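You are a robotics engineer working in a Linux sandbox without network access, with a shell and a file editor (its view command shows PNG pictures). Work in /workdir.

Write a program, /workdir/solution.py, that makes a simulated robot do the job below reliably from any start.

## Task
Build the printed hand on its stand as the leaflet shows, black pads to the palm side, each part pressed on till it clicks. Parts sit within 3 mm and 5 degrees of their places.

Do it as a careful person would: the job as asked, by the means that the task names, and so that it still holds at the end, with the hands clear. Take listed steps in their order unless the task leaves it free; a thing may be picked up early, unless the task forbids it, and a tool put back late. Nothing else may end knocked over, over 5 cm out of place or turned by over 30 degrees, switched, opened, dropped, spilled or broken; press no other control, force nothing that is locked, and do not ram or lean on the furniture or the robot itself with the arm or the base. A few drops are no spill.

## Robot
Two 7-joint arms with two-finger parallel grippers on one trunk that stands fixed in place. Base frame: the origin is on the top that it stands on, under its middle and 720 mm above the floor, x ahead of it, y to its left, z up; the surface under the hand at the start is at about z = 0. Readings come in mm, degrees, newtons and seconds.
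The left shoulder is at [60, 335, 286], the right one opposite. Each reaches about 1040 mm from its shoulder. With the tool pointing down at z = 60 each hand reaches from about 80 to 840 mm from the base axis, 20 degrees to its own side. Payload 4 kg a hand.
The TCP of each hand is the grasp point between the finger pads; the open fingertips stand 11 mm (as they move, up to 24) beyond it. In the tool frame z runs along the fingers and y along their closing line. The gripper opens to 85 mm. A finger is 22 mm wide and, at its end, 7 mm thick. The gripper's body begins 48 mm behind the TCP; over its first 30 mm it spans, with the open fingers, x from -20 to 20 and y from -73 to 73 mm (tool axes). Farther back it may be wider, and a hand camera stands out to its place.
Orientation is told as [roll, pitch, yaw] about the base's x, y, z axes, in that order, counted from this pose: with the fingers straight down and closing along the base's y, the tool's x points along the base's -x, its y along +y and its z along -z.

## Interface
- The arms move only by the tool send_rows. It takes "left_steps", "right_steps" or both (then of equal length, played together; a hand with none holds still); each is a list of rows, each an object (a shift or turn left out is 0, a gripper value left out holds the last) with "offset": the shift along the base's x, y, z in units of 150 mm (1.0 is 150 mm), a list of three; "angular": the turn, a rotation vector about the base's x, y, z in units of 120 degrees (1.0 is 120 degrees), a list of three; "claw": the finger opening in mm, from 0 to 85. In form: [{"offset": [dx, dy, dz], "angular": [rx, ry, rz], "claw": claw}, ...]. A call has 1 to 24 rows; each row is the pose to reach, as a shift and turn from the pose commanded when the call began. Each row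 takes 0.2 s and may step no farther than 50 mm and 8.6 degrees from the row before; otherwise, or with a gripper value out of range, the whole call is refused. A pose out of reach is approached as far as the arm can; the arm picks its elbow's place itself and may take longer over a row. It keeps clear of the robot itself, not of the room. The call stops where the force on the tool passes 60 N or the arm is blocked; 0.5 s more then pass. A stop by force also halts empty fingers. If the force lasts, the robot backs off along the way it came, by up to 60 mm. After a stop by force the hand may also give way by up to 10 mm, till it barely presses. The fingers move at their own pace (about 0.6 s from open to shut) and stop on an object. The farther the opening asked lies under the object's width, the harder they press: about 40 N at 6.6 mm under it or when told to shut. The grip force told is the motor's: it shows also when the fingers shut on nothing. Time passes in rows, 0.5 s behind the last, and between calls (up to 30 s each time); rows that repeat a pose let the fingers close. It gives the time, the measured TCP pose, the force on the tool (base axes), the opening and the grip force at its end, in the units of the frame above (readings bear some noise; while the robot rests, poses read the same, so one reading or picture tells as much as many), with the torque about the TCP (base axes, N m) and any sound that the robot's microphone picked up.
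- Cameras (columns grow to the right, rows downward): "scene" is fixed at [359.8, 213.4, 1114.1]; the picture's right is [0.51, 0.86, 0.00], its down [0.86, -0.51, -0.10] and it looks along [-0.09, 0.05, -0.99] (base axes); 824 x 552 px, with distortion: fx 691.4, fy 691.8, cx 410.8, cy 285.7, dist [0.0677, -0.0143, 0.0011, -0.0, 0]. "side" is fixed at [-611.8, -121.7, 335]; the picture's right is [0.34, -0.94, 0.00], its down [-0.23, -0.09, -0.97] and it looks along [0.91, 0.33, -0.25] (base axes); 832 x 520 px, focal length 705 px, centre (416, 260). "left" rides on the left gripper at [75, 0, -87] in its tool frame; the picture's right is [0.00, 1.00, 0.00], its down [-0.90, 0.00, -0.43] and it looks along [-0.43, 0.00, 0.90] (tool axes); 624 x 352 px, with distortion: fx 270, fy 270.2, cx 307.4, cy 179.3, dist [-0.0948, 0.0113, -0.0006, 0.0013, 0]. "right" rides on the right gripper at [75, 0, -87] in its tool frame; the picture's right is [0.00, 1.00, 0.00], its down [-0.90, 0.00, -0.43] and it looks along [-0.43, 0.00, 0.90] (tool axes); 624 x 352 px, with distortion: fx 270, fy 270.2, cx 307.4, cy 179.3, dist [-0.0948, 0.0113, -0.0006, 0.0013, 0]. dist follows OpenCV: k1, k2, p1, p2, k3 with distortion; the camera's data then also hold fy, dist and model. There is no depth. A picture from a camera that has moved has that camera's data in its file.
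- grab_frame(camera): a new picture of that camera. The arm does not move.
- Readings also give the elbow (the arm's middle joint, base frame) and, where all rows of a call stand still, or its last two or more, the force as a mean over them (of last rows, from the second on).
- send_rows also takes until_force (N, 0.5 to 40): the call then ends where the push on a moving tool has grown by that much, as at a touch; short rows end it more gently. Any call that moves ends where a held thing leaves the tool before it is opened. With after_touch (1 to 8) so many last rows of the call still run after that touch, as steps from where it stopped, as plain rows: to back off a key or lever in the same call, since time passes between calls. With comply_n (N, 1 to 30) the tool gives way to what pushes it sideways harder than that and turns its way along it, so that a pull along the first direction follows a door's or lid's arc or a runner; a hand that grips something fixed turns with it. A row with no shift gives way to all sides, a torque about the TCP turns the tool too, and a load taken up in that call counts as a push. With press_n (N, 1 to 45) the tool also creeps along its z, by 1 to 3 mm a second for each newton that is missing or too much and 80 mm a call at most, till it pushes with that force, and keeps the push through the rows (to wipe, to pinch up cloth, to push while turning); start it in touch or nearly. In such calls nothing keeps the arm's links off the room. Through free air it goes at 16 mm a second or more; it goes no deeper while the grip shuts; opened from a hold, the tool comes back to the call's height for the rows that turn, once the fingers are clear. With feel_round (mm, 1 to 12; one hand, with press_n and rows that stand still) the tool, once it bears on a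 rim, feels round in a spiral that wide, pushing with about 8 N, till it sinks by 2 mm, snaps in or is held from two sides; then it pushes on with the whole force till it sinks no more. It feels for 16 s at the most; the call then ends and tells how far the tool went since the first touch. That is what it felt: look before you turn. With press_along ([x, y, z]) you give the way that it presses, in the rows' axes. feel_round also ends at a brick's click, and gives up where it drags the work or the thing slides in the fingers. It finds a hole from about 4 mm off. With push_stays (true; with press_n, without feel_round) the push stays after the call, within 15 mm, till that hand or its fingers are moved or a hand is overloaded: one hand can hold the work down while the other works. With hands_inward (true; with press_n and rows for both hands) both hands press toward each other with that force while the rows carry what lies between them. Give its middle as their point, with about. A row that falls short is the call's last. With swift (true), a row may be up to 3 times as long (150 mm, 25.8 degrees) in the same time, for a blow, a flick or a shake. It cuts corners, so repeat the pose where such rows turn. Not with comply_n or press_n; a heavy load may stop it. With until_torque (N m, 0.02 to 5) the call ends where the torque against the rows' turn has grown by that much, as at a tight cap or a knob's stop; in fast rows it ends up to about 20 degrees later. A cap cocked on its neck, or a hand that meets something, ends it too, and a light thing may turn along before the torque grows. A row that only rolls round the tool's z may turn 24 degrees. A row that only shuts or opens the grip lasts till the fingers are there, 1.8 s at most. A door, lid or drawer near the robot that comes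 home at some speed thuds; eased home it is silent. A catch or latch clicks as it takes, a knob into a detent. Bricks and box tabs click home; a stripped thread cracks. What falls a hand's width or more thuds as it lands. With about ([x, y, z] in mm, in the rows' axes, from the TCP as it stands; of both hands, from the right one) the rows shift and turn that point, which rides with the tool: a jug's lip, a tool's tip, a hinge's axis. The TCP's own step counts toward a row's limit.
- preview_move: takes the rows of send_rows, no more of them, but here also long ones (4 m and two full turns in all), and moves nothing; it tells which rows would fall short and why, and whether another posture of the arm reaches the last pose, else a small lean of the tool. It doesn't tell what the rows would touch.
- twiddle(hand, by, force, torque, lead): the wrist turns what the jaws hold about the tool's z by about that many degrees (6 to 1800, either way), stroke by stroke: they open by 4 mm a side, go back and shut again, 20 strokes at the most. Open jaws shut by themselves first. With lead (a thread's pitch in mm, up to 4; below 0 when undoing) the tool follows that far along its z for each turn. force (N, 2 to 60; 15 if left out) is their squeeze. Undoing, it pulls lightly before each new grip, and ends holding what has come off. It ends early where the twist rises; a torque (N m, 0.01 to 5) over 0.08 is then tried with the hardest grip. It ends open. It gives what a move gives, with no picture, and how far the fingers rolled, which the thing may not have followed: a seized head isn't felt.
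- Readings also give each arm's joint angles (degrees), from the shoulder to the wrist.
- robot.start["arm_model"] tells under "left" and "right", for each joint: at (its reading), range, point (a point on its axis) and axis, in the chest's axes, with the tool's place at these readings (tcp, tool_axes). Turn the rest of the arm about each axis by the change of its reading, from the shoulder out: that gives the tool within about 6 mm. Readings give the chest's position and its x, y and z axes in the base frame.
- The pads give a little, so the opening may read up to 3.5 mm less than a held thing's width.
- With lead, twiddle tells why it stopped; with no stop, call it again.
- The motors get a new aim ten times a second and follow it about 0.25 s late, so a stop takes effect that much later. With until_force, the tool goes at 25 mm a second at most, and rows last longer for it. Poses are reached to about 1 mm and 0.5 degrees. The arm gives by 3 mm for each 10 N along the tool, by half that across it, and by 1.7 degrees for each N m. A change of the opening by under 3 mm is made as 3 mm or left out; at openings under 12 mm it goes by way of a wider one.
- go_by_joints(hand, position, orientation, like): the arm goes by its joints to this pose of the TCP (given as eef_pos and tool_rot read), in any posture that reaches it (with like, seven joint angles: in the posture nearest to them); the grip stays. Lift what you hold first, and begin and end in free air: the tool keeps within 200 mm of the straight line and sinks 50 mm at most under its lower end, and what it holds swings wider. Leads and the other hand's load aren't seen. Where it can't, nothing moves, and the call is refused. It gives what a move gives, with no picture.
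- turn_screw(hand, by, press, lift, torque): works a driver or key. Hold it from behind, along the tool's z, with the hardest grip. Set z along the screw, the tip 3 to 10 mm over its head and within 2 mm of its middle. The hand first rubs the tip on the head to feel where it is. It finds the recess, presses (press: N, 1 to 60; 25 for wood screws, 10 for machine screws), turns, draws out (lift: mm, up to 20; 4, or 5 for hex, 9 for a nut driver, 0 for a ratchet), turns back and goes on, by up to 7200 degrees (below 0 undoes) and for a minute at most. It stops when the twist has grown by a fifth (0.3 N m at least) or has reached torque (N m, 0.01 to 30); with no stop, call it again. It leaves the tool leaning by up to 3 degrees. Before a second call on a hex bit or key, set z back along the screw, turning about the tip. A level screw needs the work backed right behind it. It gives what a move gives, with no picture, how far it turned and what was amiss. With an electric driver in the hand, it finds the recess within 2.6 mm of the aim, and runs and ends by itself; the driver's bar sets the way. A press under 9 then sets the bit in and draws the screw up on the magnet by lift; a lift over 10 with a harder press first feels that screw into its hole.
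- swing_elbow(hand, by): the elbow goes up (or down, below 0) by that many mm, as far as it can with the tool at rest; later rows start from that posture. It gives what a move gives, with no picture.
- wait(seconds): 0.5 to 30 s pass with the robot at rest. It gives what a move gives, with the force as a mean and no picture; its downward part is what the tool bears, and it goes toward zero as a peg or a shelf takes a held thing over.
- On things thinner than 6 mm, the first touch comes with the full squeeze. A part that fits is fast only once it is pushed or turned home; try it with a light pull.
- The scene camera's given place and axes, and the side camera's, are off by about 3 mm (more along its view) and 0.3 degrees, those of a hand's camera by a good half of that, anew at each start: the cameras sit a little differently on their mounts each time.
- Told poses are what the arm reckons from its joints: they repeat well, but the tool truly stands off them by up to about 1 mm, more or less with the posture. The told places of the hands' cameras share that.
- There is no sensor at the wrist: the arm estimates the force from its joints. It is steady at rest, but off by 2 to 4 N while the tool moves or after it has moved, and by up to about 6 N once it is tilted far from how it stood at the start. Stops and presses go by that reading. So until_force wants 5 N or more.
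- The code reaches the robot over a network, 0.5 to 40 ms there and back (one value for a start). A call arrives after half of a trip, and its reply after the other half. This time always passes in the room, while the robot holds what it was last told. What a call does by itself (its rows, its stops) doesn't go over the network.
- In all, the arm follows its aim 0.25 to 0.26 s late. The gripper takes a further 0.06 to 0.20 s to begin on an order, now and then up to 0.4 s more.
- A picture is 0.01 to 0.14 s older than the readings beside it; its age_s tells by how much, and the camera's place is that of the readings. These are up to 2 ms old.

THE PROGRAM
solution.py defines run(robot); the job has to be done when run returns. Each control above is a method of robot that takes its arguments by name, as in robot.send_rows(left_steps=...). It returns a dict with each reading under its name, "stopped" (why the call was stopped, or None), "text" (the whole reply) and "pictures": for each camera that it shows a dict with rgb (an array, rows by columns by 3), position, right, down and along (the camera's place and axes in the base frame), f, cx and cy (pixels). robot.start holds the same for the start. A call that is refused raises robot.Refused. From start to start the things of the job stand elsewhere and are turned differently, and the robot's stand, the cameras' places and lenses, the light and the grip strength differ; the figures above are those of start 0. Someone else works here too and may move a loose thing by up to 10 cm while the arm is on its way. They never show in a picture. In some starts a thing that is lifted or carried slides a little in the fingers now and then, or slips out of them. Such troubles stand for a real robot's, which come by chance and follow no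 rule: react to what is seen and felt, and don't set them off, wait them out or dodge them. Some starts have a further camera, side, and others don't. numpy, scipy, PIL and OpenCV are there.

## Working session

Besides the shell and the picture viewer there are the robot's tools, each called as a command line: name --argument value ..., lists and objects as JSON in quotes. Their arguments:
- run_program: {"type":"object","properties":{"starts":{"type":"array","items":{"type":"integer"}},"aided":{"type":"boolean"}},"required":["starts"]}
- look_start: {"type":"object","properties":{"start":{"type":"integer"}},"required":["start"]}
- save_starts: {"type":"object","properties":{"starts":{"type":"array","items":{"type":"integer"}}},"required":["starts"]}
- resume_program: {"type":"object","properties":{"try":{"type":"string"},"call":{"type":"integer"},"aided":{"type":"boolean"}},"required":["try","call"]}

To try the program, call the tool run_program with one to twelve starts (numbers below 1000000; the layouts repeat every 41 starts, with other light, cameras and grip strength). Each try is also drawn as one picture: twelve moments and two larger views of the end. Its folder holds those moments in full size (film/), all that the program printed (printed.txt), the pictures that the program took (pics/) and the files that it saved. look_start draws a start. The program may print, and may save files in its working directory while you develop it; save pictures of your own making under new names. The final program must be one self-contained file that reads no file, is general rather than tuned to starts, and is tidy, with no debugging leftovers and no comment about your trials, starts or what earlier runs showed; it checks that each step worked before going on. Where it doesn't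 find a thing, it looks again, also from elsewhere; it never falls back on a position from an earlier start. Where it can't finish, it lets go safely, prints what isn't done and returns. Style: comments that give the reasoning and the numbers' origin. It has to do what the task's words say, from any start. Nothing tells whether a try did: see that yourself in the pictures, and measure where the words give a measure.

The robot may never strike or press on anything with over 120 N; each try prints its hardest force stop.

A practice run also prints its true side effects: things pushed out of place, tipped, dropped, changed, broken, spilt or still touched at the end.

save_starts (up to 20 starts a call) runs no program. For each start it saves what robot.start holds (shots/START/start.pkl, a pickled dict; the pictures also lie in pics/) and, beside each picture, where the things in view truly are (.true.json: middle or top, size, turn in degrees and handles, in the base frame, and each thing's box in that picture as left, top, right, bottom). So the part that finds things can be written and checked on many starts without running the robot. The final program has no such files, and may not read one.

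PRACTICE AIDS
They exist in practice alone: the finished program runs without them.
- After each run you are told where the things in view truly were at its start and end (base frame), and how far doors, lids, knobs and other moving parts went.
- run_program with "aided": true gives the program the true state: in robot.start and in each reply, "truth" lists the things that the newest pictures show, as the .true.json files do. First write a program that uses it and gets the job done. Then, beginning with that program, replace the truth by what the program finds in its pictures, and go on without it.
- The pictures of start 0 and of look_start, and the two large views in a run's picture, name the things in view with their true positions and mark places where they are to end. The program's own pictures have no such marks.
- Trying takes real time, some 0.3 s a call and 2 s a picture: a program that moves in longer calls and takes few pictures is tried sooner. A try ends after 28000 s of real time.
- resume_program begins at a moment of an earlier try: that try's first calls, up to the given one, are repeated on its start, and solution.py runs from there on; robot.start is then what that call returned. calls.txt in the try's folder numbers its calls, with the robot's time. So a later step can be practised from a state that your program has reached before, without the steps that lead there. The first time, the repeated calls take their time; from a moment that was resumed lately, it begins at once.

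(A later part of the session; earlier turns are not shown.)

run_program --starts '[54,56,59,21,22,23,24,27,29,30]' --aided true

```text
start 54: the program ran to its end; ended at 877 s after 428 calls; force stops 0; side effects: none; picture: runs/018_start54/film.png
truly, at the start (base frame, mm): white palm middle [153.0, -190.0, 47.0], turned -58.0 degrees; long yellow link middle [429.0, -548.0, 21.0], turned 7.0 degrees; long green link middle [91.0, -46.0, 25.0], turned -134.0 degrees; long blue link middle [394.0, -492.0, 26.0], turned -2.0 degrees; long orange link middle [470.0, -280.0, 24.0], turned 14.0 degrees; red thumb link middle [371.0, -358.0, 22.0], turned -68.0 degrees; short yellow link middle [285.0, -130.0, 16.0], turned -178.0 degrees; short green link middle [590.0, -429.0, 18.0], turned -11.0 degrees; short blue link middle [364.0, -434.0, 19.0], turned -149.0 degrees; short orange link middle [564.0, -519.0, 18.0], turned -56.0 degrees; red thumb tip middle [495.0, -483.0, 15.0], turned 117.0 degrees; yellow fingertip middle [480.0, -388.0, 12.0], turned 57.0 degrees; green fingertip middle [390.0, -204.0, 13.0], turned -75.0 degrees; blue fingertip middle [303.0, -387.0, 13.0], turned -86.0 degrees; orange fingertip middle [209.0, 129.0, 13.0], turned 120.0 degrees; leaflet middle [481.0, -40.0, 133.0], turned -36.0 degrees
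truly, at the end (base frame, mm): white palm middle [305.0, -281.0, 73.0], turned -45.0 degrees; long yellow link middle [270.0, -246.0, 131.0], turned -44.0 degrees; long green link middle [287.0, -262.0, 135.0], turned -45.0 degrees; long blue link middle [303.0, -279.0, 136.0], turned -45.0 degrees; long orange link middle [320.0, -296.0, 134.0], turned -45.0 degrees; red thumb link middle [340.0, -316.0, 88.0], turned -45.0 degrees; short yellow link middle [270.0, -246.0, 157.0], turned -44.0 degrees; short green link middle [287.0, -262.0, 167.0], turned -44.0 degrees; short blue link middle [303.0, -279.0, 171.0], turned -45.0 degrees; short orange link middle [320.0, -296.0, 166.0], turned -46.0 degrees; red thumb tip middle [340.0, -316.0, 115.0], turned -46.0 degrees; yellow fingertip middle [270.0, -246.0, 174.0], turned -45.0 degrees; green fingertip middle [287.0, -262.0, 188.0], turned -45.0 degrees; blue fingertip middle [303.0, -279.0, 193.0], turned -45.0 degrees; orange fingertip middle [320.0, -296.0, 186.0], turned -45.0 degrees; leaflet middle [481.0, -40.0, 133.0], turned -36.0 degrees
The hand is built.
built 15 clock 876.8 real 1235 cpu 106

start 56: the program ran to its end; ended at 733 s after 365 calls; force stops 0; side effects: none; picture: runs/018_start56/film.png
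truly, at the start (base frame, mm): white palm middle [372.0, 261.0, 47.0], turned -88.0 degrees; long yellow link middle [388.0, -286.0, 21.0], turned -172.0 degrees; long green link middle [380.0, -190.0, 25.0], turned -3.0 degrees; long blue link middle [276.0, -344.0, 26.0], turned -100.0 degrees; long orange link middle [305.0, -493.0, 24.0], turned -157.0 degrees; red thumb link middle [231.0, -41.0, 22.0], turned -176.0 degrees; short yellow link middle [117.0, 252.0, 16.0], turned 86.0 degrees; short green link middle [345.0, -379.0, 18.0], turned 17.0 degrees; short blue link middle [130.0, -236.0, 19.0], turned -169.0 degrees; short orange link middle [213.0, -328.0, 18.0], turned 174.0 degrees; red thumb tip middle [177.0, -402.0, 15.0], turned 31.0 degrees; yellow fingertip middle [379.0, -132.0, 12.0], turned 152.0 degrees; green fingertip middle [256.0, -247.0, 13.0], turned 84.0 degrees; blue fingertip middle [180.0, -61.0, 13.0], turned 55.0 degrees; orange fingertip middle [377.0, -327.0, 13.0], turned 153.0 degrees; leaflet middle [532.0, -41.0, 133.0], turned -96.0 degrees
truly, at the end (base frame, mm): white palm middle [267.0, -164.0, 73.0], turned -91.0 degrees; long yellow link middle [268.0, -115.0, 132.0], turned -91.0 degrees; long green link middle [267.0, -138.0, 135.0], turned -90.0 degrees; long blue link middle [267.0, -162.0, 136.0], turned -89.0 degrees; long orange link middle [266.0, -185.0, 134.0], turned -90.0 degrees; red thumb link middle [266.0, -214.0, 88.0], turned -90.0 degrees; short yellow link middle [25.0, 281.0, 11.0], turned 57.0 degrees; short green link middle [345.0, -379.0, 18.0], turned 17.0 degrees; short blue link middle [130.0, -236.0, 19.0], turned -169.0 degrees; short orange link middle [213.0, -328.0, 18.0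], turned 174.0 degrees; red thumb tip middle [266.0, -214.0, 115.0], turned -91.0 degrees; yellow fingertip middle [379.0, -132.0, 12.0], turned 152.0 degrees; green fingertip middle [256.0, -247.0, 13.0], turned 84.0 degrees; blue fingertip middle [180.0, -61.0, 13.0], turned 55.0 degrees; orange fingertip middle [377.0, -327.0, 13.0], turned 153.0 degrees
Stopped: the short yellow link isn't on after 12 tries.
Not on: short yellow link
built 7 clock 733.3 real 963 cpu 94

start 59: the program ran to its end; ended at 891 s after 450 calls; force stops 0; side effects: none; picture: runs/018_start59/film.png
truly, at the start (base frame, mm): white palm middle [212.0, 613.0, 47.0], turned -165.0 degrees; long yellow link middle [397.0, -152.0, 21.0], turned 48.0 degrees; long green link middle [242.0, 475.0, 25.0], turned -180.0 degrees; long blue link middle [185.0, -210.0, 26.0], turned -78.0 degrees; long orange link middle [281.0, 58.0, 24.0], turned 67.0 degrees; red thumb link middle [64.0, 505.0, 22.0], turned 80.0 degrees; short yellow link middle [234.0, 714.0, 16.0], turned -6.0 degrees; short green link middle [203.0, -25.0, 18.0], turned 169.0 degrees; short blue link middle [181.0, 158.0, 19.0], turned 122.0 degrees; short orange link middle [193.0, 18.0, 18.0], turned -73.0 degrees; red thumb tip middle [234.0, -183.0, 15.0], turned 135.0 degrees; yellow fingertip middle [145.0, -10.0, 12.0], turned 125.0 degrees; green fingertip middle [239.0, 370.0, 13.0], turned 178.0 degrees; blue fingertip middle [340.0, 367.0, 13.0], turned 24.0 degrees; orange fingertip middle [111.0, 232.0, 13.0], turned 105.0 degrees; leaflet middle [514.0, 282.0, 133.0], turned -86.0 degrees
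truly, at the end (base frame, mm): white palm middle [267.0, 236.0, 73.0], turned -89.0 degrees; long green link middle [267.0, 262.0, 135.0], turned -90.0 degrees; long blue link middle [267.0, 238.0, 136.0], turned -90.0 degrees; long orange link middle [268.0, 215.0, 134.0], turned -89.0 degrees; red thumb link middle [268.0, 186.0, 88.0], turned -90.0 degrees; short yellow link middle [267.0, 285.0, 157.0], turned -90.0 degrees; short green link middle [267.0, 262.0, 167.0], turned -89.0 degrees; short blue link middle [267.0, 238.0, 171.0], turned -90.0 degrees; short orange link middle [268.0, 215.0, 166.0], turned -89.0 degrees; red thumb tip middle [268.0, 186.0, 115.0], turned -89.0 degrees; yellow fingertip middle [267.0, 285.0, 174.0], turned -90.0 degrees; green fingertip middle [267.0, 262.0, 188.0], turned -90.0 degrees; blue fingertip middle [267.0, 238.0, 193.0], turned -90.0 degrees; orange fingertip middle [268.0, 215.0, 186.0], turned -89.0 degrees
The hand is built.
built 15 clock 890.8 real 1227 cpu 94

start 21: the program ran to its end; ended at 1076 s after 540 calls; force stops 0; side effects: none; picture: runs/018_start21/film.png
truly, at the start (base frame, mm): white palm middle [363.0, 437.0, 47.0], turned 46.0 degrees; long yellow link middle [257.0, -155.0, 21.0], turned 22.0 degrees; long green link middle [146.0, 348.0, 25.0], turned 65.0 degrees; long blue link middle [233.0, -201.0, 26.0], turned -72.0 degrees; long orange link middle [200.0, -59.0, 24.0], turned -60.0 degrees; red thumb link middle [257.0, 206.0, 22.0], turned -80.0 degrees; short yellow link middle [115.0, 191.0, 16.0], turned 19.0 degrees; short green link middle [115.0, -130.0, 18.0], turned 40.0 degrees; short blue link middle [358.0, -234.0, 19.0], turned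 -157.0 degrees; short orange link middle [369.0, 53.0, 18.0], turned 22.0 degrees; red thumb tip middle [47.0, -205.0, 15.0], turned -179.0 degrees; yellow fingertip middle [181.0, -347.0, 12.0], turned -141.0 degrees; green fingertip middle [335.0, 233.0, 13.0], turned -175.0 degrees; blue fingertip middle [213.0, 192.0, 13.0], turned 104.0 degrees; orange fingertip middle [185.0, 136.0, 13.0], turned -170.0 degrees; leaflet middle [547.0, 34.0, 133.0], turned -100.0 degrees
truly, at the end (base frame, mm): white palm middle [267.0, 36.0, 73.0], turned -90.0 degrees; long yellow link middle [267.0, 85.0, 131.0], turned -90.0 degrees; long green link middle [267.0, 62.0, 135.0], turned -90.0 degrees; long blue link middle [267.0, 38.0, 136.0], turned -90.0 degrees; long orange link middle [267.0, 15.0, 134.0], turned -90.0 degrees; red thumb link middle [267.0, -14.0, 88.0], turned -90.0 degrees; short yellow link middle [267.0, 85.0, 157.0], turned -90.0 degrees; short green link middle [267.0, 62.0, 167.0], turned -90.0 degrees; short blue link middle [267.0, 38.0, 171.0], turned -90.0 degrees; short orange link middle [267.0, 15.0, 166.0], turned -91.0 degrees; red thumb tip middle [267.0, -14.0, 115.0], turned -91.0 degrees; yellow fingertip middle [267.0, 85.0, 174.0], turned -90.0 degrees; green fingertip middle [267.0, 62.0, 188.0], turned -90.0 degrees; blue fingertip middle [267.0, 38.0, 193.0], turned -90.0 degrees; orange fingertip middle [267.0, 15.0, 186.0], turned -90.0 degrees
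The hand is built.
built 15 clock 1076.2 real 1433 cpu 100

start 22: the program ran to its end; ended at 1011 s after 495 calls; force stops 0; side effects: none; picture: runs/018_start22/film.png
truly, at the start (base frame, mm): white palm middle [97.0, 160.0, 47.0], turned 92.0 degrees; long yellow link middle [265.0, -225.0, 21.0], turned 149.0 degrees; long green link middle [421.0, 263.0, 25.0], turned -104.0 degrees; long blue link middle [258.0, -280.0, 26.0], turned -18.0 degrees; long orange link middle [209.0, -244.0, 24.0], turned 95.0 degrees; red thumb link middle [183.0, 24.0, 22.0], turned -52.0 degrees; short yellow link middle [137.0, -29.0, 16.0], turned 91.0 degrees; short green link middle [38.0, -466.0, 18.0], turned 118.0 degrees; short blue link middle [49.0, -80.0, 19.0], turned 102.0 degrees; short orange link middle [223.0, -358.0, 18.0], turned 130.0 degrees; red thumb tip middle [355.0, -291.0, 15.0], turned 84.0 degrees; yellow fingertip middle [97.0, -452.0, 12.0], turned 41.0 degrees; green fingertip middle [125.0, -161.0, 13.0], turned 120.0 degrees; blue fingertip middle [143.0, 112.0, 13.0], turned 111.0 degrees; orange fingertip middle [48.0, -131.0, 13.0], turned 42.0 degrees; leaflet middle [505.0, -54.0, 133.0], turned -83.0 degrees
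truly, at the end (base frame, mm): white palm middle [217.0, -114.0, 73.0], turned -90.0 degrees; long yellow link middle [217.0, -65.0, 131.0], turned -90.0 degrees; long green link middle [217.0, -88.0, 135.0], turned -90.0 degrees; long blue link middle [217.0, -112.0, 136.0], turned -90.0 degrees; long orange link middle [217.0, -135.0, 134.0], turned -90.0 degrees; red thumb link middle [217.0, -164.0, 88.0], turned -90.0 degrees; short yellow link middle [217.0, -65.0, 157.0], turned -90.0 degrees; short green link middle [217.0, -88.0, 167.0], turned -90.0 degrees; short blue link middle [217.0, -112.0, 171.0], turned -91.0 degrees; short orange link middle [217.0, -135.0, 166.0], turned -90.0 degrees; red thumb tip middle [217.0, -164.0, 115.0], turned -90.0 degrees; yellow fingertip middle [217.0, -65.0, 174.0], turned -90.0 degrees; green fingertip middle [217.0, -88.0, 188.0], turned -90.0 degrees; blue fingertip middle [217.0, -112.0, 193.0], turned -90.0 degrees; orange fingertip middle [217.0, -135.0, 186.0], turned -89.0 degrees
The hand is built.
built 15 clock 1010.8 real 1350 cpu 88

start 23: the program ran to its end; ended at 875 s after 422 calls; force stops 0; side effects: none; picture: runs/018_start23/film.png
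truly, at the start (base frame, mm): white palm middle [475.0, 553.0, 47.0], turned -45.0 degrees; long yellow link middle [-18.0, 142.0, 21.0], turned 35.0 degrees; long green link middle [419.0, 382.0, 25.0], turned -15.0 degrees; long blue link middle [383.0, 183.0, 26.0], turned -86.0 degrees; long orange link middle [176.0, 106.0, 24.0], turned -119.0 degrees; red thumb link middle [645.0, 330.0, 22.0], turned 22.0 degrees; short yellow link middle [380.0, 356.0, 16.0], turned 120.0 degrees; short green link middle [211.0, -35.0, 18.0], turned 64.0 degrees; short blue link middle [145.0, 319.0, 19.0], turned 36.0 degrees; short orange link middle [165.0, 158.0, 18.0], turned 154.0 degrees; red thumb tip middle [40.0, 75.0, 15.0], turned 179.0 degrees; yellow fingertip middle [91.0, -142.0, 12.0], turned -87.0 degrees; green fingertip middle [380.0, 275.0, 13.0], turned -52.0 degrees; blue fingertip middle [202.0, 308.0, 13.0], turned -32.0 degrees; orange fingertip middle [432.0, 309.0, 13.0], turned -5.0 degrees; leaflet middle [481.0, 77.0, 133.0], turned -137.0 degrees
truly, at the end (base frame, mm): white palm middle [285.0, 190.0, 73.0], turned -135.0 degrees; long yellow link middle [320.0, 225.0, 131.0], turned -135.0 degrees; long green link middle [303.0, 208.0, 135.0], turned -135.0 degrees; long blue link middle [287.0, 192.0, 136.0], turned -135.0 degrees; long orange link middle [270.0, 175.0, 134.0], turned -135.0 degrees; red thumb link middle [250.0, 155.0, 88.0], turned -135.0 degrees; short yellow link middle [320.0, 225.0, 157.0], turned -135.0 degrees; short green link middle [303.0, 208.0, 167.0], turned -135.0 degrees; short blue link middle [287.0, 192.0, 171.0], turned -135.0 degrees; short orange link middle [270.0, 175.0, 166.0], turned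 -135.0 degrees; red thumb tip middle [250.0, 155.0, 115.0], turned -134.0 degrees; yellow fingertip middle [320.0, 225.0, 174.0], turned -135.0 degrees; green fingertip middle [303.0, 208.0, 188.0], turned -134.0 degrees; blue fingertip middle [287.0, 192.0, 193.0], turned -134.0 degrees; orange fingertip middle [270.0, 175.0, 186.0], turned -135.0 degrees; leaflet middle [481.0, 77.0, 133.0], turned -137.0 degrees
The hand is built.
built 15 clock 874.7 real 1202 cpu 91

start 24: the program ran to its end; ended at 908 s after 456 calls; force stops 0; side effects: none; picture: runs/018_start24/film.png
truly, at the start (base frame, mm): white palm middle [161.0, 77.0, 47.0], turned -82.0 degrees; long yellow link middle [445.0, -495.0, 21.0], turned 94.0 degrees; long green link middle [267.0, -134.0, 25.0], turned -32.0 degrees; long blue link middle [393.0, -681.0, 26.0], turned 153.0 degrees; long orange link middle [396.0, -458.0, 24.0], turned -31.0 degrees; red thumb link middle [103.0, -187.0, 22.0], turned -54.0 degrees; short yellow link middle [99.0, -114.0, 16.0], turned -160.0 degrees; short green link middle [458.0, -373.0, 18.0], turned -52.0 degrees; short blue link middle [396.0, -315.0, 19.0], turned 37.0 degrees; short orange link middle [215.0, -319.0, 18.0], turned -81.0 degrees; red thumb tip middle [685.0, -464.0, 15.0], turned -118.0 degrees; yellow fingertip middle [526.0, -352.0, 12.0], turned 13.0 degrees; green fingertip middle [131.0, -31.0, 13.0], turned -164.0 degrees; blue fingertip middle [148.0, -337.0, 13.0], turned 43.0 degrees; orange fingertip middle [28.0, -88.0, 13.0], turned 129.0 degrees; leaflet middle [535.0, -108.0, 133.0], turned -40.0 degrees
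truly, at the end (base frame, mm): white palm middle [305.0, -281.0, 73.0], turned -45.0 degrees; long yellow link middle [270.0, -246.0, 131.0], turned -45.0 degrees; long green link middle [287.0, -263.0, 135.0], turned -45.0 degrees; long blue link middle [303.0, -279.0, 136.0], turned -45.0 degrees; long orange link middle [320.0, -296.0, 134.0], turned -45.0 degrees; red thumb link middle [340.0, -315.0, 88.0], turned -45.0 degrees; short yellow link middle [270.0, -246.0, 157.0], turned -45.0 degrees; short green link middle [287.0, -263.0, 167.0], turned -45.0 degrees; short blue link middle [303.0, -279.0, 171.0], turned -45.0 degrees; short orange link middle [320.0, -296.0, 166.0], turned -45.0 degrees; red thumb tip middle [340.0, -315.0, 115.0], turned -45.0 degrees; yellow fingertip middle [270.0, -246.0, 174.0], turned -45.0 degrees; green fingertip middle [287.0, -263.0, 188.0], turned -45.0 degrees; blue fingertip middle [303.0, -279.0, 193.0], turned -45.0 degrees; orange fingertip middle [320.0, -296.0, 186.0], turned -45.0 degrees; leaflet middle [535.0, -108.0, 133.0], turned -40.0 degrees
The hand is built.
built 15 clock 908.2 real 1247 cpu 87

start 27: the program ran to its end; ended at 890 s after 449 calls; force stops 0; side effects: none; picture: runs/018_start27/film.png
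truly, at the start (base frame, mm): white palm middle [100.0, 222.0, 47.0], turned -172.0 degrees; long yellow link middle [111.0, -210.0, 21.0], turned 153.0 degrees; long green link middle [138.0, 551.0, 25.0], turned 46.0 degrees; long blue link middle [280.0, -175.0, 26.0], turned 156.0 degrees; long orange link middle [189.0, -206.0, 24.0], turned 98.0 degrees; red thumb link middle [388.0, 143.0, 22.0], turned -1.0 degrees; short yellow link middle [318.0, 466.0, 16.0], turned -160.0 degrees; short green link middle [344.0, 8.0, 18.0], turned 73.0 degrees; short blue link middle [165.0, -310.0, 19.0], turned 179.0 degrees; short orange link middle [168.0, 20.0, 18.0], turned 123.0 degrees; red thumb tip middle [136.0, -106.0, 15.0], turned -97.0 degrees; yellow fingertip middle [249.0, -115.0, 12.0], turned 39.0 degrees; green fingertip middle [251.0, 655.0, 13.0], turned -56.0 degrees; blue fingertip middle [243.0, 337.0, 13.0], turned -120.0 degrees; orange fingertip middle [374.0, 395.0, 13.0], turned 116.0 degrees; leaflet middle [541.0, 36.0, 133.0], turned -98.0 degrees
truly, at the end (base frame, mm): white palm middle [267.0, 136.0, 73.0], turned -90.0 degrees; long yellow link middle [267.0, 185.0, 131.0], turned -90.0 degrees; long green link middle [267.0, 162.0, 135.0], turned -90.0 degrees; long blue link middle [267.0, 138.0, 136.0], turned -90.0 degrees; long orange link middle [267.0, 115.0, 134.0], turned -90.0 degrees; red thumb link middle [267.0, 86.0, 88.0], turned -90.0 degrees; short yellow link middle [267.0, 185.0, 157.0], turned -90.0 degrees; short green link middle [267.0, 162.0, 167.0], turned -91.0 degrees; short blue link middle [267.0, 138.0, 171.0], turned -90.0 degrees; short orange link middle [267.0, 115.0, 166.0], turned -90.0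 degrees; red thumb tip middle [267.0, 86.0, 115.0], turned -90.0 degrees; yellow fingertip middle [267.0, 185.0, 174.0], turned -90.0 degrees; green fingertip middle [267.0, 162.0, 188.0], turned -90.0 degrees; blue fingertip middle [267.0, 138.0, 193.0], turned -90.0 degrees; orange fingertip middle [267.0, 115.0, 186.0], turned -90.0 degrees
The hand is built.
built 15 clock 889.8 real 1206 cpu 89

start 29: the program ran to its end; ended at 997 s after 486 calls; force stops 0; side effects: none; picture: runs/018_start29/film.png
truly, at the start (base frame, mm): white palm middle [296.0, 324.0, 47.0], turned 75.0 degrees; long yellow link middle [187.0, -53.0, 21.0], turned -108.0 degrees; long green link middle [1.0, 269.0, 25.0], turned 22.0 degrees; long blue link middle [237.0, -56.0, 26.0], turned -51.0 degrees; long orange link middle [305.0, 54.0, 24.0], turned -105.0 degrees; red thumb link middle [173.0, 297.0, 22.0], turned 144.0 degrees; short yellow link middle [86.0, 64.0, 16.0], turned -141.0 degrees; short green link middle [241.0, 233.0, 18.0], turned 10.0 degrees; short blue link middle [257.0, -354.0, 19.0], turned -81.0 degrees; short orange link middle [257.0, -153.0, 18.0], turned 44.0 degrees; red thumb tip middle [196.0, -159.0, 15.0], turned -163.0 degrees; yellow fingertip middle [14.0, -194.0, 12.0], turned 39.0 degrees; green fingertip middle [351.0, 177.0, 13.0], turned -30.0 degrees; blue fingertip middle [181.0, 379.0, 13.0], turned 78.0 degrees; orange fingertip middle [293.0, 431.0, 13.0], turned 4.0 degrees; leaflet middle [485.0, 87.0, 133.0], turned -89.0 degrees
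truly, at the end (base frame, mm): white palm middle [217.0, 86.0, 73.0], turned -90.0 degrees; long yellow link middle [217.0, 135.0, 131.0], turned -90.0 degrees; long green link middle [217.0, 112.0, 135.0], turned -90.0 degrees; long blue link middle [217.0, 88.0, 136.0], turned -90.0 degrees; long orange link middle [217.0, 65.0, 134.0], turned -89.0 degrees; red thumb link middle [217.0, 36.0, 88.0], turned -90.0 degrees; short yellow link middle [217.0, 135.0, 157.0], turned -90.0 degrees; short green link middle [217.0, 112.0, 167.0], turned -90.0 degrees; short blue link middle [217.0, 88.0, 171.0], turned -89.0 degrees; short orange link middle [217.0, 65.0, 166.0], turned -90.0 degrees; red thumb tip middle [217.0, 36.0, 115.0], turned -91.0 degrees; yellow fingertip middle [217.0, 135.0, 174.0], turned -90.0 degrees; green fingertip middle [217.0, 112.0, 188.0], turned -90.0 degrees; blue fingertip middle [217.0, 88.0, 193.0], turned -91.0 degrees; orange fingertip middle [217.0, 65.0, 186.0], turned -91.0 degrees
The hand is built.
built 15 clock 997.0 real 1347 cpu 85

start 30: the program ran to its end; ended at 907 s after 454 calls; force stops 0; side effects: none; picture: runs/018_start30/film.png
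truly, at the start (base frame, mm): white palm middle [237.0, 353.0, 47.0], turned -122.0 degrees; long yellow link middle [288.0, 73.0, 21.0], turned 42.0 degrees; long green link middle [283.0, 25.0, 25.0], turned -139.0 degrees; long blue link middle [203.0, -286.0, 26.0], turned 7.0 degrees; long orange link middle [171.0, -383.0, 24.0], turned 99.0 degrees; red thumb link middle [96.0, -16.0, 22.0], turned -64.0 degrees; short yellow link middle [328.0, 44.0, 16.0], turned 169.0 degrees; short green link middle [105.0, -88.0, 18.0], turned -72.0 degrees; short blue link middle [243.0, -5.0, 19.0], turned -180.0 degrees; short orange link middle [84.0, -179.0, 18.0], turned -62.0 degrees; red thumb tip middle [298.0, -177.0, 15.0], turned 118.0 degrees; yellow fingertip middle [256.0, -366.0, 12.0], turned 52.0 degrees; green fingertip middle [240.0, 36.0, 13.0], turned -177.0 degrees; blue fingertip middle [177.0, -8.0, 13.0], turned -66.0 degrees; orange fingertip middle [155.0, -213.0, 13.0], turned -158.0 degrees; leaflet middle [516.0, -83.0, 133.0], turned -103.0 degrees
truly, at the end (base frame, mm): white palm middle [217.0, -114.0, 73.0], turned -90.0 degrees; long yellow link middle [217.0, -65.0, 131.0], turned -90.0 degrees; long green link middle [217.0, -88.0, 135.0], turned -90.0 degrees; long blue link middle [217.0, -112.0, 136.0], turned -92.0 degrees; long orange link middle [217.0, -135.0, 134.0], turned -89.0 degrees; red thumb link middle [217.0, -164.0, 88.0], turned -90.0 degrees; short yellow link middle [217.0, -65.0, 157.0], turned -90.0 degrees; short green link middle [217.0, -88.0, 167.0], turned -90.0 degrees; short blue link middle [217.0, -112.0, 171.0], turned -90.0 degrees; short orange link middle [217.0, -135.0, 166.0], turned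 -90.0 degrees; red thumb tip middle [217.0, -164.0, 115.0], turned -91.0 degrees; yellow fingertip middle [217.0, -65.0, 174.0], turned -90.0 degrees; green fingertip middle [217.0, -88.0, 188.0], turned -90.0 degrees; blue fingertip middle [217.0, -112.0, 193.0], turned -90.0 degrees; orange fingertip middle [217.0, -135.0, 186.0], turned -90.0 degrees
The hand is built.
built 15 clock 907.1 real 1277 cpu 82
```

```bash
cd /workdir; ls; wc -l src/*.py; ls runs | tail -12; cut -c1-170 runs/018_start56/out.txt | head -120
```

```text
dev
pics
runs
shots
solution.py
src
src_015
start0
v
  222 src/a_model.py
  141 src/a_parts.py
  202 src/b_arm.py
  367 src/c_sight.py
  195 src/d_bench.py
  331 src/e_plan.py
  370 src/f_job.py
 1828 total
017_start18
017_start19
018_start21
018_start22
018_start23
018_start24
018_start27
018_start29
018_start30
018_start54
018_start56
018_start59
[23 57] calibrate left mount [1.86, -1.62, -3.88, -0.03, -0.06, -0.11] stand [266.33, -149.71, -0.07, 0.0, 0.0, -89.84] leaflet [ 1.4 -0.   0.   0.   0.  -0.1] w2?377,270
[35 99] calibrate right mount [1.13, -2.82, -1.69, -0.18, 0.14, 0.09] stand [266.12, -150.55, 0.03, -0.0, -0.0, -90.03] leaflet [ 1.3 -1.3  0.   0.   0.   0.1] w2?377,270
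[38 112] inspect True right w2?377,270 r4?174,-407 r3?229,-39 o5?303,-495 o7?376,-327 y5?387,-285 y?121,246 y7?380,-132 g6?343,-380 b6?127,-237 b7?177,-60 sure 4+0
[40 116] inspect True right w2?377,270 r3?229,-39 o5?303,-494 o7?375,-327 y5?387,-285 y?121,246 y7?380,-132 b6?127,-237 b7?177,-60 sure 6+0
[42 120] inspect True right w2?377,270 r3?229,-40 o5?303,-494 y?121,246 b6?127,-237 sure 10+0
[44 125] inspect True right w2?377,270 o5?303,-494 y6?114,253 b6?127,-237 sure 11+0
[46 129] inspect True right w2?371,273 o5?303,-494 y6?114,253 b6?127,-237 sure 11+0
[48 132] inspect True right w2?371,273 o5?303,-494 b6?127,-237 sure 12+0
[51 139] inspect True right w2?371,273 o5?303,-494 sure 13+0
[53 146] search None 277 w2?371,273 o5?303,-494 sure 13+0
[55 151] inspect True right w2?371,273 sure 14+0
[58 163] inspect True left  sure 15+0
[58 163]     palm err[1.8 0.2 0. ] yaw-0 tilt0/0 2
[58 163]     thumb tip err[-2.8 -1.7 -0.5] yaw7 tilt0/0 4
[58 163]     thumb link err[ 1.2 -0.3  0. ] yaw-4 tilt0/0 7
[58 163]     long orange link err[1.4 0.7 0. ] yaw-0 tilt0/0 3
[58 163]     short orange link err[ 1.1  3.6 -0.5] yaw2 tilt0/0 7
[58 163]     orange fingertip err[-0.5  3.2 -0.5] yaw-0 tilt0/0 5
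[58 163]     long yellow link err[ 0.7  1.8 -0.5] yaw1 tilt0/0 3
[58 163]     short yellow link err[-0.1  2.  -0.5] yaw1 tilt0/0 3
[58 163]     yellow fingertip err[-0.6  0.1 -0.5] yaw1 tilt0/0 8
[58 163]     long green link err[ 0.8 -0.  -0.5] yaw6 tilt0/0 6
[58 163]     short green link err[-1.6 -1.   0. ] yaw0 tilt0/0 5
[58 163]     green fingertip err[-1.2  0.7 -0.5] yaw2 tilt0/0 9
[58 163]     long blue link err[ 3.8 -0.6  0. ] yaw-1 tilt0/0 7
[58 163]     short blue link err[2.2 0.7 0. ] yaw-2 tilt0/0 3
[58 163]     blue fingertip err[-1.6  2.6  0. ] yaw5 tilt0/0 3
[58 163] survey palm  sure 15+0
[61 170] recheck err[ 1.4 -1.7  0. ] yaw0 tilt0/0 0.06
[63 172] recheck err[ 1.4 -1.   0. ] yaw0 tilt0/0 0.19
[65 175] lift True palm left lean0/0 wid26 open42.0 cost6 w26.0
[68 179] measure_hold err[ 0.1 -1.7 -0.4] yaw0 tilt1/1 0.26 change [-0.7  0.1  0.3] w26.0
[71 183] touch True at [-0.2 -1.   1. ] F[0.0, -0.3, 1.5]
[72 186]   reply send_rows {'heard': 'snap'}
[72 186] press None at [ 0.3 -0.7 -0.2] F[-5.3, 6.6, 27.2]
[74 189] press_on palm err[ 0.  -0.6 -0.1] yaw0 tilt0/0
[75 189] survey thumb link  sure 14+1
[78 196] recheck err[ 0.  -0.5  0. ] yaw-0 tilt0/0 0.18
[80 199] recheck err[-0.2 -0.7  0. ] yaw-0 tilt0/0 0.08
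[82 201] lift True thumb link left lean0/0 wid19 open36.0 cost16 w18.5
[83 204]   reply go_by_joints {'stopped': 'stopped (left hand): the held thing left the tool', 'heard': 'thud', 'stopped (left hand)': 'the held thing left the tool'}
[83 204] SETBACK stopped (left hand): the held thing left the tool; the commanded pose is now the measured one
[88 210] search None 347 r4?216,-16 y?475,487 sure 13+1
[90 216] inspect True left r3?212,-17 y?475,487 sure 13+1
[93 223] inspect True left y?475,487 sure 14+1
[93 223] survey thumb link y?475,487 sure 14+1
[96 227] recheck err[-0.7 -1.2  0. ] yaw-5 tilt0/0 0.18
[98 230] recheck err[-1.  -1.1  0. ] yaw-0 tilt0/0 0.08
[100 233] lift True thumb link left lean0/0 wid19 open36.0 cost5 w18.7
[103 237] measure_hold err[-1.1 -0.6  0.2] yaw-2 tilt0/0 0.35 change [-0.2  0.2  0.2] w18.7
[106 242] touch True at [-0.6  0.2  6.8] F[1.5, -0.1, 1.3]
[107 249] press FEEL at [-0.6 -0.1  0.3] F[-0.1, -1.9, 0.6]
[109 251] press_on thumb link err[-0.6 -0.5 -0.1] yaw-1 tilt0/0
[110 251] survey thumb tip y?475,487 sure 13+2
[113 257] recheck err[-0.4  1.4 -0.5] yaw4 tilt0/0 0.27
[115 260] recheck err[ 0.4  1.1 -0.5] yaw1 tilt0/0 0.11
[118 263] lift True thumb tip left lean15/15 wid19 open36.0 cost15 w18.5
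[121 267] measure_hold err[ 0.9  1.  -0.2] yaw-0 tilt0/0 0.33 change [ 0.1 -0.1 -0. ] w18.5
[126 273] set_down y?475,487 r4?320,-271 sure 12+2
[131 281] inspect True left  sure 13+2
[131 281] survey thumb tip  sure 13+2
[137 299] recheck err[ 0.5  1.  -0.5] yaw-1 tilt0/0 0.19
[139 301] recheck err[ 0.2 -0.  -0.5] yaw-0 tilt0/0 0.10
[141 304] lift True thumb tip right lean0/0 wid19 open36.0 cost25 w18.7
[143 313] measure_hold err[-0.1 -0.   0.8] yaw0 tilt0/1 0.25 change [ 0.4  1.2 -0.1] w18.5
[146 318] touch True at [-0.1  0.4  2.7] F[1.9, 1.9, 0.9]
[147 320]   reply send_rows {'heard': 'snap'}
[147 320] press None at [-0.4  0.9  1.1] F[-1.8, -3.9, 28.4]
[149 323] press_on thumb tip err[ 0.2 -0.9 -0.5] yaw-0 tilt0/0
[150 323] survey long yellow link  sure 12+3
[156 339] recheck err[ 0.7 -0.3 -0.5] yaw-1 tilt0/0 0.18
[158 342] recheck err[-0.  -0.8 -0.5] yaw2 tilt0/0 0.08
[161 345] lift True long yellow link left lean0/0 wid19 open29.0 cost50 w18.7
[163 350] measure_hold err[-1.5 -0.5 -1.5] yaw1 tilt0/0 0.29 change [-0.2 -1.5  0.1] w18.7
[166 354] touch True at [0.5 0.1 8.6] F[1.2, -2.3, 1.1]
[167 372]   reply send_rows {'the left tool went since the first touch': [-1.2, 0.1, -0.1]}
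[167 372] press None at [-0.8 -0.4 -0. ] F[14.4, 1.6, 7.7]
[168 375]   reply send_rows {'heard': 'snap'}
[168 375] press None at [-1.  -0.1 -0.8] F[12.2, 7.3, 28.0]
[170 378]   reply send_rows {'heard': 'pop, pop'}
[170 378] press_on long yellow link err[-0.5  0.2 -2.6] yaw-1 tilt0/0
[171 378] survey long orange link  sure 11+4
[176 391] recheck err[ 1.3 -0.5  0. ] yaw0 tilt0/0 0.28
[178 394] recheck err[ 0.9 -0.5  0. ] yaw1 tilt0/0 0.14
[180 396] lift True long orange link right lean0/0 wid19 open36.0 cost15 w18.5
[182 400] measure_hold err[ 1.1  0.1 -0.1] yaw0 tilt0/0 0.31 change [-0.1 -0.4  0.2] w18.5
[185 404] touch True at [ 0.6 -0.1  1.8] F[1.3, -1.0, 2.7]
[186 407]   reply send_rows {'heard': 'snap, snap'}
[186 407] press None at [ 0.7  0.4 -0.3] F[-1.3, -7.0, 25.4]
[188 410] press_on long orange link err[0.8 0.1 0. ] yaw-0 tilt0/0
[189 410] survey long green link  sure 10+5
[194 426] recheck err[-0.6  1.  -0.5] yaw1 tilt0/0 0.22
[196 430] recheck err[-0.1  1.3 -0.5] yaw-0 tilt0/0 0.15
[198 432] lift True long green link left lean0/0 wid19 open36.0 cost1 w18.5
[201 434] measure_hold err[-0.6  1.4 -1.6] yaw0 tilt0/1 0.26 change [-0.4 -1.  -0.1] w18.5
[206 442] set_down g5?355,-236 sure 9+5
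[210 448] inspect True left y?495,497 b?282,-331 sure 10+5
[210 448] survey long green link y?495,497 b?282,-331 sure 10+5
[213 452] recheck err[-1.2 -0.1 -0.5] yaw-2 tilt0/0 0.21
[215 455] recheck err[-0.9 -0.1 -0.5] yaw-1 tilt0/0 0.13
[217 457] lift True long green link left lean0/0 wid19 open36.0 cost5 w18.5
[219 462] measure_hold err[-1.2 -0.4 -0.4] yaw-1 tilt0/0 0.86 change [-0.3 -0.2  0.2] w18.5
[222 467] touch True at [-0.2  0.   1.5] F[1.8, -1.6, 2.3]
[223 470]   reply send_rows {'heard': 'snap'}
[223 470] press None at [-0.1  0.1  0. ] F[-2.2, 7.5, 27.8]
[225 473] press_on long green link err[-0.  -0.7 -0.6] yaw0 tilt0/0
[226 473] survey long blue link y?495,497 b?282,-331 sure 9+6
[230 480] recheck err[-0.5 -1.   0. ] yaw-3 tilt0/0 0.36
[232 483] recheck err[-0.7 -0.9  0. ] yaw-2 tilt0/0 0.34
[234 486] lift True long blue link left lean0/0 wid21 open39.0 cost62 w21.1
[237 488] measure_hold err[-2.  -1.  -1.8] yaw-2 tilt0/1 0.25 change [-0.4 -1.5 -0.1] w21.1
[242 495] set_down y?495,497 b5?321,-272 sure 8+6
[246 503] inspect True left y?495,497 sure 9+6
[246 503] survey long blue link y?495,497 sure 9+6
[249 510] recheck err[-0.7 -0.9  0. ] yaw-1 tilt0/0 0.19
[251 513] recheck err[-0.7 -1.1  0. ] yaw0 tilt0/0 0.27
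[253 515] lift True long blue link left lean0/0 wid19 open36.0 cost4 w18.5
[256 518] measure_hold err[-0.6 -0.7 -0.3] yaw-1 tilt0/0 0.85 change [-0.3 -0.3  0.4] w18.5
[259 522] touch True at [-0.4  0.2  1. ] F[1.9, -2.0, 2.8]
[260 525]   reply send_rows {'heard': 'snap'}
```

```bash
cd /workdir; cut -c1-170 runs/018_start56/out.txt | sed -n 121,200p; ls runs/018_start56
```

```text
[260 525] press None at [-0.4  0.2 -0.1] F[-1.4, 6.7, 29.1]
[262 528] press_on long blue link err[-0.5 -0.6 -0.1] yaw-1 tilt0/0
[263 528] survey short yellow link y?495,497 sure 8+7
[269 547] recheck err[-1.   1.9 -0.5] yaw-0 tilt0/0 0.20
[271 550] recheck err[-0.9  2.7 -0.5] yaw-0 tilt0/0 0.09
[274 553] lift True short yellow link right lean15/15 wid19 open36.0 cost15 w18.7
[277 555] measure_hold err[-0.4  2.2  0.3] yaw0 tilt0/0 0.24 change [-0.7  0.6  0.1] w18.7
[282 562] set_down y?495,497 y6?181,219 sure 7+7
[287 570] inspect True right y?495,497 sure 8+7
[287 570] survey short yellow link y?495,497 sure 8+7
[291 581] recheck err[-1.3  1.3 -0.5] yaw-0 tilt0/0 0.19
[293 584] recheck err[-1.1  0.9 -0.5] yaw-0 tilt0/0 0.10
[295 586] lift True short yellow link right lean0/0 wid19 open36.0 cost16 w18.5
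[296 591]   reply go_by_joints {'stopped': 'stopped (right hand): the held thing left the tool', 'heard': 'thud', 'stopped (right hand)': 'the held thing left the tool'}
[296 591] SETBACK stopped (right hand): the held thing left the tool; the commanded pose is now the measured one
[301 596] inspect True right y?495,497 y6?12,290 sure 7+7
[306 609] inspect True left y6?12,290 sure 7+7
[310 623] inspect True left  sure 8+7
[310 623] survey short yellow link  sure 8+7
[310 623] SETBACK the short yellow link can't be gripped where it is
[313 626] inspect True left y6?11,291 sure 7+7
[315 630] inspect True left  sure 8+7
[315 630] survey short yellow link  sure 8+7
[315 630] SETBACK the short yellow link can't be gripped where it is
[319 637] inspect True left y6?12,293 sure 7+7
[322 643] inspect True left  sure 8+7
[322 643] survey short yellow link  sure 8+7
[322 643] SETBACK the short yellow link can't be gripped where it is
[325 648] inspect True left y6?13,290 sure 7+7
[327 652] inspect True left  sure 8+7
[327 652] survey short yellow link  sure 8+7
[327 652] SETBACK the short yellow link can't be gripped where it is
[330 654] inspect True left y6?12,291 sure 7+7
[333 659] inspect True left  sure 8+7
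[333 659] survey short yellow link  sure 8+7
[333 659] SETBACK the short yellow link can't be gripped where it is
[336 670] inspect True left y6?10,291 sure 7+7
[339 678] inspect True left  sure 8+7
[339 678] survey short yellow link  sure 8+7
[339 678] SETBACK the short yellow link can't be gripped where it is
[343 686] inspect True left y6?10,291 sure 7+7
[346 693] inspect True left  sure 8+7
[346 693] survey short yellow link  sure 8+7
[346 693] SETBACK the short yellow link can't be gripped where it is
[349 698] inspect True left y6?13,293 sure 7+7
[351 702] inspect True left  sure 8+7
[351 702] survey short yellow link  sure 8+7
[351 702] SETBACK the short yellow link can't be gripped where it is
[354 705] inspect True left y6?13,291 sure 7+7
[357 711] inspect True left  sure 8+7
[357 711] survey short yellow link  sure 8+7
[357 711] SETBACK the short yellow link can't be gripped where it is
[360 716] inspect True left y6?11,290 sure 7+7
[362 720] inspect True left  sure 8+7
[362 720] survey short yellow link  sure 8+7
[362 720] SETBACK the short yellow link can't be gripped where it is
calls.txt
film
film.png
log.pkl
out.txt
pics
printed.txt
solution.py
start.pkl
```

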